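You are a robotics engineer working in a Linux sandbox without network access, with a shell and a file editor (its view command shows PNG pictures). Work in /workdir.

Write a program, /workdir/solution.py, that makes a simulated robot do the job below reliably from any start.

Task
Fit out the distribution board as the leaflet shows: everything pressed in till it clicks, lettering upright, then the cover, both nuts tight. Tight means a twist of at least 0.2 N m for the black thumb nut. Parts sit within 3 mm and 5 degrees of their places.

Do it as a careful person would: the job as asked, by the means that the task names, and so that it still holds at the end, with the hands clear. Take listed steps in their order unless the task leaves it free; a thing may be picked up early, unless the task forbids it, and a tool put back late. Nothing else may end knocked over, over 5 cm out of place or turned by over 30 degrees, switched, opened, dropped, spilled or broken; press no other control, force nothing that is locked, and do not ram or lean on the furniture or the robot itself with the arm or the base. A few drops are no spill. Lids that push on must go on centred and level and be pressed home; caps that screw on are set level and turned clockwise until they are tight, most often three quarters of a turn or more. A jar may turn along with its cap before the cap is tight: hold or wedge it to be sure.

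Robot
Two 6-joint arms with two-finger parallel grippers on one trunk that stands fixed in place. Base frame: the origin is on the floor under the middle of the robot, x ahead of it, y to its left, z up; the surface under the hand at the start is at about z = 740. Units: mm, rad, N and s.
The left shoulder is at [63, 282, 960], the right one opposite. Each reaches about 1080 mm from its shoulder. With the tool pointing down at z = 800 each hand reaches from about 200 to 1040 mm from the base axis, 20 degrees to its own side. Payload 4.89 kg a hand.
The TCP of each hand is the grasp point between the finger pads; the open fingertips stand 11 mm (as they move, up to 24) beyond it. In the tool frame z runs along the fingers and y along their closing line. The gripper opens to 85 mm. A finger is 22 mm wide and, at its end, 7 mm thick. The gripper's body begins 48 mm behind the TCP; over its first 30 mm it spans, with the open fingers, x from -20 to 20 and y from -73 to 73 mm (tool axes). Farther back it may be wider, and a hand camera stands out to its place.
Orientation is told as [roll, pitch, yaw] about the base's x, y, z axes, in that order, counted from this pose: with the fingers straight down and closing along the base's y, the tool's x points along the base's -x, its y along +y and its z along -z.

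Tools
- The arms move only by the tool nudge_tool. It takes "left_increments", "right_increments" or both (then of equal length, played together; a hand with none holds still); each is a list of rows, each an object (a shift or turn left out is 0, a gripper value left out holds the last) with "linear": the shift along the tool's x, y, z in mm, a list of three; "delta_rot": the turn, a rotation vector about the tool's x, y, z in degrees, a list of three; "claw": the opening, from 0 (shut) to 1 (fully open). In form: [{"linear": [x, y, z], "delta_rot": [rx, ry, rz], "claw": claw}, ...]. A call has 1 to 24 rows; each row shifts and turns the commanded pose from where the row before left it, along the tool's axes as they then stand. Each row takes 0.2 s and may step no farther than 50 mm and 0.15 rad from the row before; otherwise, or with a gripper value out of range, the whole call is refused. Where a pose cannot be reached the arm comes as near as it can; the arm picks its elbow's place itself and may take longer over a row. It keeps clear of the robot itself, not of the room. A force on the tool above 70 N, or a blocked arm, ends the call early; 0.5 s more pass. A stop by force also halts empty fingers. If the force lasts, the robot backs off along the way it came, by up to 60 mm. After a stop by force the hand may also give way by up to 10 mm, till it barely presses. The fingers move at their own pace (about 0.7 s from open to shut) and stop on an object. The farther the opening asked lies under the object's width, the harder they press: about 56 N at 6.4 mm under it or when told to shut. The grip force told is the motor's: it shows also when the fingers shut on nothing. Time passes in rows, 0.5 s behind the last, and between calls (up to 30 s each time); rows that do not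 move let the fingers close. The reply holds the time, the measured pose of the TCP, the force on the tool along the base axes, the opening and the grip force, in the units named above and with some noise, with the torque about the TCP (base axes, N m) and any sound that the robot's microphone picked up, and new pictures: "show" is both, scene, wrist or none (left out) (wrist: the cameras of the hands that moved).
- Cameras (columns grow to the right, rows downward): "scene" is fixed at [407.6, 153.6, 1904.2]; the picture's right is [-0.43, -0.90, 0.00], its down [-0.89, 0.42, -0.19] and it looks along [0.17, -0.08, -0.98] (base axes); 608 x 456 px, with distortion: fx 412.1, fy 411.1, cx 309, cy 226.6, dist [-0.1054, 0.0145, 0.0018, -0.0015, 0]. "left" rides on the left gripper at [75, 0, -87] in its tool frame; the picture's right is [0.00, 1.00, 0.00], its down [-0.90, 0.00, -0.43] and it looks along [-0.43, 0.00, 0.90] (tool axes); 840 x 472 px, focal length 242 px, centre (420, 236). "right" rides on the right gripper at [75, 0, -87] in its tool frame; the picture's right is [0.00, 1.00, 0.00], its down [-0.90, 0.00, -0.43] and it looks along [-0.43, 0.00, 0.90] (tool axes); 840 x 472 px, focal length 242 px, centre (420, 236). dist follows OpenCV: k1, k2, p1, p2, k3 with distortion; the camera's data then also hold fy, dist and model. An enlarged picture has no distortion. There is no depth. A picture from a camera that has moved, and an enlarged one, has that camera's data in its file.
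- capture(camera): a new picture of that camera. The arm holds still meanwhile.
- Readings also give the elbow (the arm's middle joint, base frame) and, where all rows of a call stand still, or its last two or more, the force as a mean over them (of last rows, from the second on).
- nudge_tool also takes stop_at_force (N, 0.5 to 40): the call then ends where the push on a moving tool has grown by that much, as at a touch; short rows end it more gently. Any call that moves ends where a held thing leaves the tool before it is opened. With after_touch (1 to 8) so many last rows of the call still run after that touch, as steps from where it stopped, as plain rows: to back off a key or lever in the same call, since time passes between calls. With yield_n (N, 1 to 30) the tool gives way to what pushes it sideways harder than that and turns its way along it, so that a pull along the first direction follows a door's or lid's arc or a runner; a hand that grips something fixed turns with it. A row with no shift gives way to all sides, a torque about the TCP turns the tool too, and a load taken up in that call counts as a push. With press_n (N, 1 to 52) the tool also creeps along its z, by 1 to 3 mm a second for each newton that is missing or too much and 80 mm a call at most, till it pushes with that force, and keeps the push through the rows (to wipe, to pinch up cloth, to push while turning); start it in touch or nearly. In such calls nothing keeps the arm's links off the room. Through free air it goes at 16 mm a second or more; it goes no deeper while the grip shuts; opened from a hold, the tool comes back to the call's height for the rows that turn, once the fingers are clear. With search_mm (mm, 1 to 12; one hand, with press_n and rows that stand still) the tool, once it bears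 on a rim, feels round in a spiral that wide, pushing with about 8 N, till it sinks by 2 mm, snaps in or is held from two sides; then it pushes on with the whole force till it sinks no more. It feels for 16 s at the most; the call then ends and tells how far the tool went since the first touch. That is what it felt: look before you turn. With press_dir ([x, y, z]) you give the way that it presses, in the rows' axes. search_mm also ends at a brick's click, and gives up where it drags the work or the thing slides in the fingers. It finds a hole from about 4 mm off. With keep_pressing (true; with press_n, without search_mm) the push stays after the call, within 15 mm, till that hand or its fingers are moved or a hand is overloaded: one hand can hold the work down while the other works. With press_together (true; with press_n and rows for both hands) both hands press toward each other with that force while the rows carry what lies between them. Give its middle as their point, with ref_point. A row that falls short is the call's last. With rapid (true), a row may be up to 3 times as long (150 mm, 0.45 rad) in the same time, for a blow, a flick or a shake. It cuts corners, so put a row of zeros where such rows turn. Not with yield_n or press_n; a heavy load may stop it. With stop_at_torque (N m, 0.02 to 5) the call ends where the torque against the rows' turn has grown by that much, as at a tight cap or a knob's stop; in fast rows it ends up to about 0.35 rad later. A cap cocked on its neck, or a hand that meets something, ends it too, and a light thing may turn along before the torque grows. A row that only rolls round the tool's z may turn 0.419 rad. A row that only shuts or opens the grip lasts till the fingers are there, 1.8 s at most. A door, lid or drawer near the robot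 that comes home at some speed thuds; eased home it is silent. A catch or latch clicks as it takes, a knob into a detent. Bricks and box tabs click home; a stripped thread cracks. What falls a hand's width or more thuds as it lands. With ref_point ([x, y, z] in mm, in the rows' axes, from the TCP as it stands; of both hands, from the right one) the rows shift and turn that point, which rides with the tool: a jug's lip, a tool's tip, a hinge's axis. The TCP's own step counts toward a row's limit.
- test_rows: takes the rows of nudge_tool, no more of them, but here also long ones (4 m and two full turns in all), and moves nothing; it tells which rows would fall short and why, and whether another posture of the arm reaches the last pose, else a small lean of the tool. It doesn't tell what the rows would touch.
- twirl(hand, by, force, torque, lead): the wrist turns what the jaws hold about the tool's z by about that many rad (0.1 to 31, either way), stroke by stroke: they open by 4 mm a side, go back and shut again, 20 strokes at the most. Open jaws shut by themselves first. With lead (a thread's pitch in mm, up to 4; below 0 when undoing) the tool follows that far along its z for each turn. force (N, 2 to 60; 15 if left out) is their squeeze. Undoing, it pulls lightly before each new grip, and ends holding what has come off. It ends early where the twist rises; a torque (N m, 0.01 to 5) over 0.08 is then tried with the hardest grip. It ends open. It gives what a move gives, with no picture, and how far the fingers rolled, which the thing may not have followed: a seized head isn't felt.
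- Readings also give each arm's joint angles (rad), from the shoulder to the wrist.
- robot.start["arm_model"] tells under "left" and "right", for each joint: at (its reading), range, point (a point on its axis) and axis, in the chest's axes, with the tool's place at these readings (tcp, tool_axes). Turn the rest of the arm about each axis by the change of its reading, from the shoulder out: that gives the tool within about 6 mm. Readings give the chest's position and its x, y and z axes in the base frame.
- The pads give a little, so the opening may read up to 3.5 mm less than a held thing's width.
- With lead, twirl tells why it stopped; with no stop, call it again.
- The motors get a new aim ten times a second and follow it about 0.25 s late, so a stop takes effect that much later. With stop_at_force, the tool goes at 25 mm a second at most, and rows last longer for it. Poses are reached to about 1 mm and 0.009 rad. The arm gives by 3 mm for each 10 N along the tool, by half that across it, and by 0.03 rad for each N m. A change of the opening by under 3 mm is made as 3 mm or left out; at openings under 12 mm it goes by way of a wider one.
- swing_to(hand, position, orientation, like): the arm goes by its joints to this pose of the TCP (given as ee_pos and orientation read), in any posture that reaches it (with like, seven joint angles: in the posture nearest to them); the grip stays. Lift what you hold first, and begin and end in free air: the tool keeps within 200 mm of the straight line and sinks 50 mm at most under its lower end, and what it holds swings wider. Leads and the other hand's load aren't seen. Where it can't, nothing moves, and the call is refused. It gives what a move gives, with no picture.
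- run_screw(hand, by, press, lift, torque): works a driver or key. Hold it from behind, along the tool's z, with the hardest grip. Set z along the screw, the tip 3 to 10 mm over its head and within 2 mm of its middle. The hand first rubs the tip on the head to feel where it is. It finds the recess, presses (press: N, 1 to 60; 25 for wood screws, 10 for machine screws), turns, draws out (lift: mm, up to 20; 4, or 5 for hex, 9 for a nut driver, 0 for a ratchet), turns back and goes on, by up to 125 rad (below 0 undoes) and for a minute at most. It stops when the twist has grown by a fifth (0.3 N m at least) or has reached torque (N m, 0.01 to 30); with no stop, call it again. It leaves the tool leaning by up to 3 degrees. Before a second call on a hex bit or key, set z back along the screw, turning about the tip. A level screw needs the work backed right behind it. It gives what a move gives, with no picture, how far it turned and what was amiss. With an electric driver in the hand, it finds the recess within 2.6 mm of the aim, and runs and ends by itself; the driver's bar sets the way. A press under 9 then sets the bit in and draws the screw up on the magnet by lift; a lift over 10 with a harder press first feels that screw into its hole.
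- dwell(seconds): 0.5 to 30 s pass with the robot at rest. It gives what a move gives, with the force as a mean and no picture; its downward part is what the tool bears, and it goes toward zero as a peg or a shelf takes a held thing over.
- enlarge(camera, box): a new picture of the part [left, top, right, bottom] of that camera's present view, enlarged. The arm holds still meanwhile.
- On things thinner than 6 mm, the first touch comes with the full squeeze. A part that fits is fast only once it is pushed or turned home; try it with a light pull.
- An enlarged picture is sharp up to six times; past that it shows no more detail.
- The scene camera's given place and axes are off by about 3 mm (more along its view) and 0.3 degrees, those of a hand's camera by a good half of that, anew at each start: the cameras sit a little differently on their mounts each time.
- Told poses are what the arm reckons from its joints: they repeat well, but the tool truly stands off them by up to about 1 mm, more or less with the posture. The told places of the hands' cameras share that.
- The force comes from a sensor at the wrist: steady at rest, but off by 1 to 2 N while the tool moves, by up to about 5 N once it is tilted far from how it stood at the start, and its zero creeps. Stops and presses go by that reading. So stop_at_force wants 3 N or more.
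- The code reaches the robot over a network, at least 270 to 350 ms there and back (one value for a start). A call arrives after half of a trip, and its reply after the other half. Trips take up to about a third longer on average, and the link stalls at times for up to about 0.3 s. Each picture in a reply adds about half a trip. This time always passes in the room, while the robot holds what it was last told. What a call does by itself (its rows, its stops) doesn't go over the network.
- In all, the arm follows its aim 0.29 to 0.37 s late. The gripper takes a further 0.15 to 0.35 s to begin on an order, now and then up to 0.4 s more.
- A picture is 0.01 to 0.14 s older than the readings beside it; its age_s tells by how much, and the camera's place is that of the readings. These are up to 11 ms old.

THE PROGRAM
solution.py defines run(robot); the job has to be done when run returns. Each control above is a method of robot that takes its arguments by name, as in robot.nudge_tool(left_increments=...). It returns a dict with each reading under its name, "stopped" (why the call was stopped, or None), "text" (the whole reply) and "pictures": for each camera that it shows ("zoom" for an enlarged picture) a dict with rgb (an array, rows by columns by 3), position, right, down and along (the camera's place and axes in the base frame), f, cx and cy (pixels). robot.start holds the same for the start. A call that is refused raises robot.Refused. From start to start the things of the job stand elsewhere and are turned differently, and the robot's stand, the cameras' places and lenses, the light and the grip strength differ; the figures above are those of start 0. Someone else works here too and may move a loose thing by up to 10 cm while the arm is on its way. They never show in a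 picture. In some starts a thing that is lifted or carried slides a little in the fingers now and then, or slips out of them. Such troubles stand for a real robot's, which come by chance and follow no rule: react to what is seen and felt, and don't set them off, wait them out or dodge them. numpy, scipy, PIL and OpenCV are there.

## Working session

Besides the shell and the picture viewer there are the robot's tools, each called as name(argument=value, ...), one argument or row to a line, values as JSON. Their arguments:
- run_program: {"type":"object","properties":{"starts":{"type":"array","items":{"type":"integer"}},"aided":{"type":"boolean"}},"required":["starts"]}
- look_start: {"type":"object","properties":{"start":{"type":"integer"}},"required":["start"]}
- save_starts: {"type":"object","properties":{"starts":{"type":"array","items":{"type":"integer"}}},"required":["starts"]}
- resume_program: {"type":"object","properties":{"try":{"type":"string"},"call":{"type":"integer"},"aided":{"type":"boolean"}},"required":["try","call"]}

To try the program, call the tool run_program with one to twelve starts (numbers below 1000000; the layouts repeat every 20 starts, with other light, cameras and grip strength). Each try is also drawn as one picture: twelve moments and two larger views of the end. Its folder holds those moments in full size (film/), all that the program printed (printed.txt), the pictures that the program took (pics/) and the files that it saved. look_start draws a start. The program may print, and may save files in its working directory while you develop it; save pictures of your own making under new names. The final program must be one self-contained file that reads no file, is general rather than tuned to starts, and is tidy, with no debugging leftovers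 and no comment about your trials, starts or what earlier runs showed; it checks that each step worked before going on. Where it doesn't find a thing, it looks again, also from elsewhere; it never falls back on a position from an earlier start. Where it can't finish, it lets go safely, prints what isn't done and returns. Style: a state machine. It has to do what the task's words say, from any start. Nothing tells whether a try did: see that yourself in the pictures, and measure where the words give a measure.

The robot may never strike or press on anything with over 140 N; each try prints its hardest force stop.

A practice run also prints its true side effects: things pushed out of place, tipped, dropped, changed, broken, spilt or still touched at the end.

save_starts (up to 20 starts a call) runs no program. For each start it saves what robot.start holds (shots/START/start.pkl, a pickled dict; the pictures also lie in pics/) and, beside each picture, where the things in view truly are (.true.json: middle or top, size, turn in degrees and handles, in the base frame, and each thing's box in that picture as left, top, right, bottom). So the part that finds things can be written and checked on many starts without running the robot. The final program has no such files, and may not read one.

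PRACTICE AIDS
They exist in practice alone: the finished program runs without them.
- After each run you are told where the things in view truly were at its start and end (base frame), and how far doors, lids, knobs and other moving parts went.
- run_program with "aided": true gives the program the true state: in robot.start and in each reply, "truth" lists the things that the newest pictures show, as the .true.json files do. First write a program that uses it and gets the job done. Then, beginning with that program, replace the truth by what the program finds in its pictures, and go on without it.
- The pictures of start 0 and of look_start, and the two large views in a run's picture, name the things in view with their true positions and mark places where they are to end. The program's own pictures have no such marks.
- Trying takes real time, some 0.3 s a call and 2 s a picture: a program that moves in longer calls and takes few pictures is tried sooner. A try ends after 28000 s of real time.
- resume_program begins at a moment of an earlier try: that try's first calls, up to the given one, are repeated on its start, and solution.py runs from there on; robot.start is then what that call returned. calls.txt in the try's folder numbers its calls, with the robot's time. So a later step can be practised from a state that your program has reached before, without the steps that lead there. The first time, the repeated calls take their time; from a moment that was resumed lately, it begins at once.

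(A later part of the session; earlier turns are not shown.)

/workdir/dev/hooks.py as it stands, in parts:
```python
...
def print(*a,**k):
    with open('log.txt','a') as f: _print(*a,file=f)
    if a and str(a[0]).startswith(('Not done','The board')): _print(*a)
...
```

View /workdir/dev/m.png

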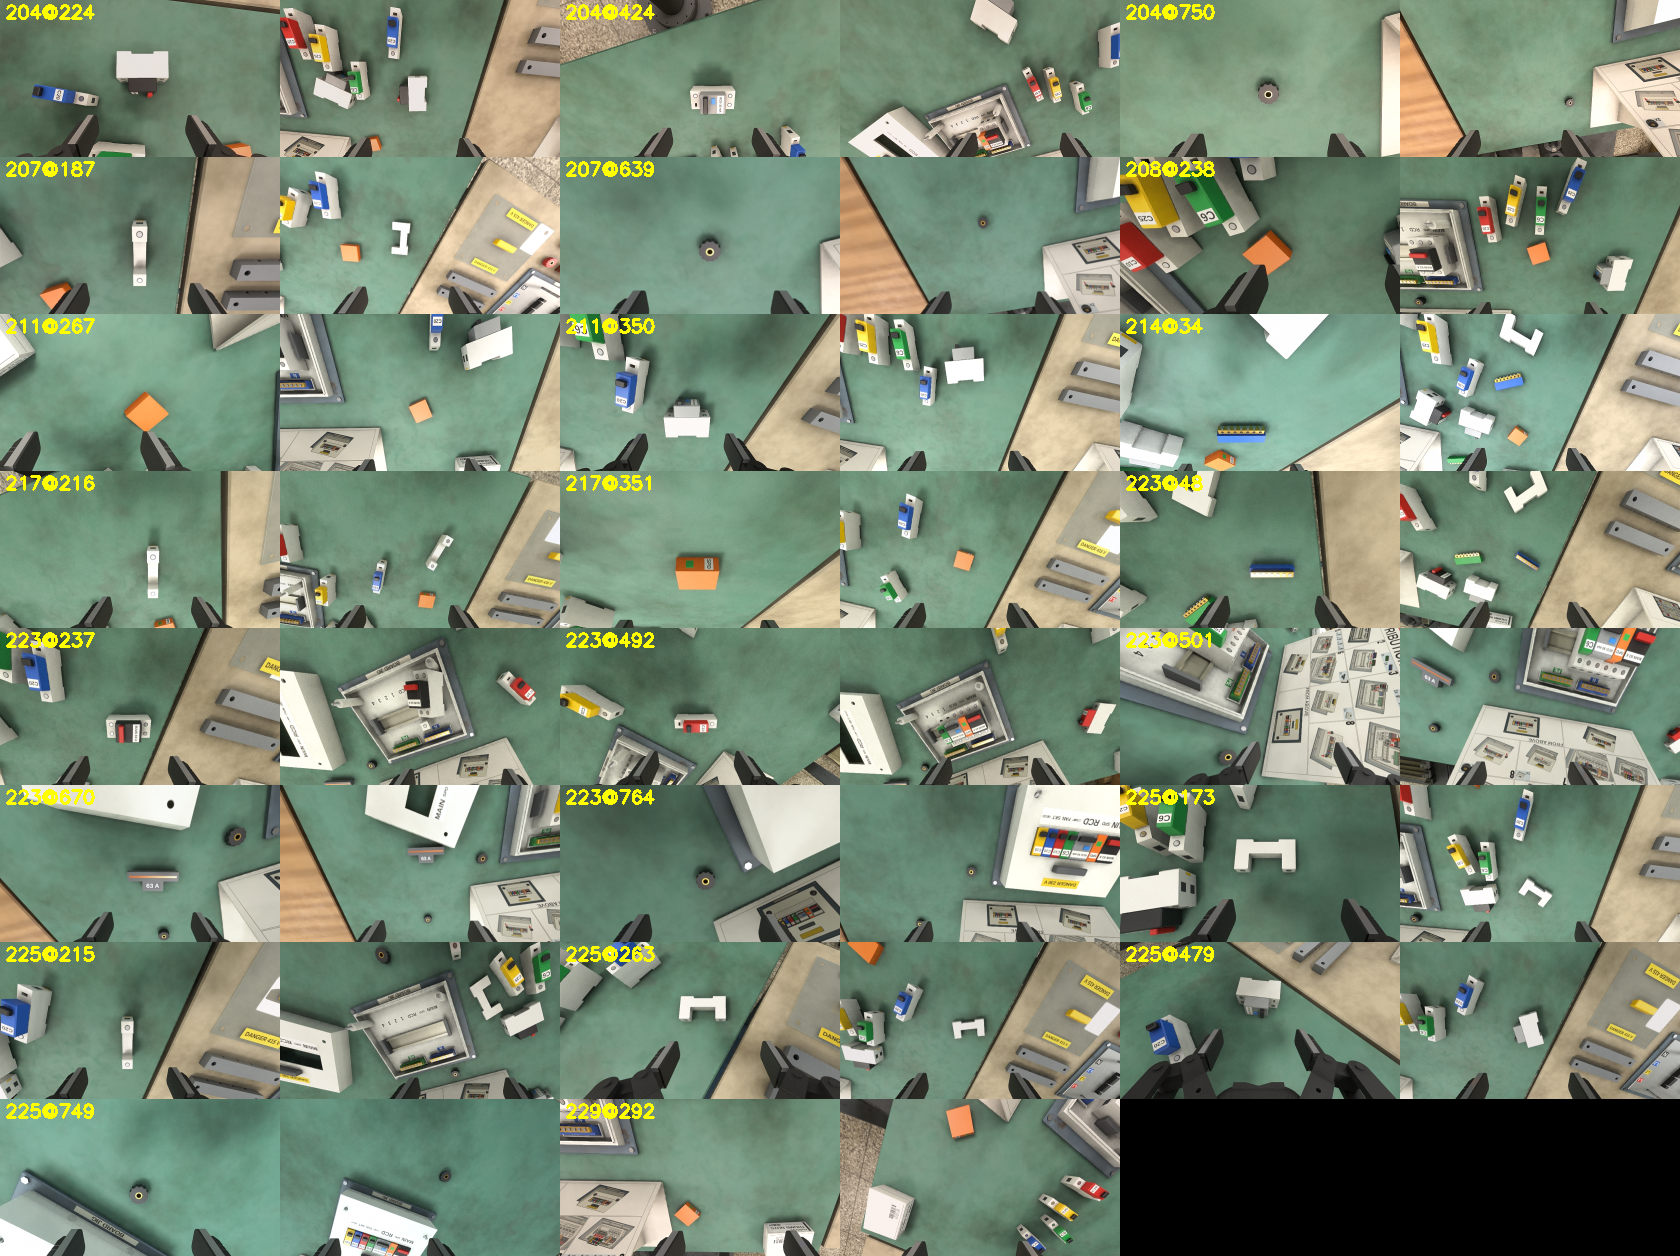

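```bash
cd /workdir; cmp solution.py runs/018_start204/solution.py && echo "identical to the tried file"; grep -n -i "trial\|debug\|truth\|earlier\|todo\|practice" solution.py | cut -c1-150; grep -n "^import\|^from" solution.py; python3 -c "import solution; print(solution.run)"; python3 dev/sum.py 016 | grep -c "fitted out"
```

```text
identical to the tried file
899:def colour_trials(shape, evidence, area, draw):
909:    shares, trials = np.bincount(colours, areas * WORTH[colours] ** 2, len(PALETTE)), []
913:        trials.append(placed(draw.choice(points[colours == colour], count), Rotation.random(count, draw).as_matrix(),
915:    return np.vstack(trials)
918:def fallen_trials(shape, last, known, draw, count=60000):
924:    trials = placed(shape.centre, turns, centre + draw.normal(0, 30, (count, 3)))
928:    for some in batches(trials, 1000):
932:    return trials
936:    """The likeliest poses of a thing that may lean or lie on others: a swarm of trials, thinned as it climbs."""
947:    poses = np.vstack([colour_trials(shape, evidence, area, draw)]
948:                      + [fallen_trials(shape, T, known, draw) for T in last])
957:            trials, steps = np.repeat(poses, 10, axis=0), steps.reshape(-1, 6)
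958:            trials = placed(shape.centre, Rotation.from_rotvec(steps[:, 3:]).as_matrix() @ trials[:, :3, :3],
959:                            trials[:, :3] @ [*shape.centre, 1] + 0.5 * shape.radius * steps[:, :3])
960:            odds = odds_of(trials, detail).reshape(-1, 10)
961:            poses, odds = trials[10 * np.arange(len(poses)) + odds.argmax(1)], odds.max(1)
1:import itertools
2:from dataclasses import dataclass, replace
3:from functools import cached_property, lru_cache
5:import cv2
6:import numpy as np
7:from scipy.spatial import ConvexHull
8:from scipy.spatial.transform import Rotation
<function run at 0x7fe5734e3b00>
9
```

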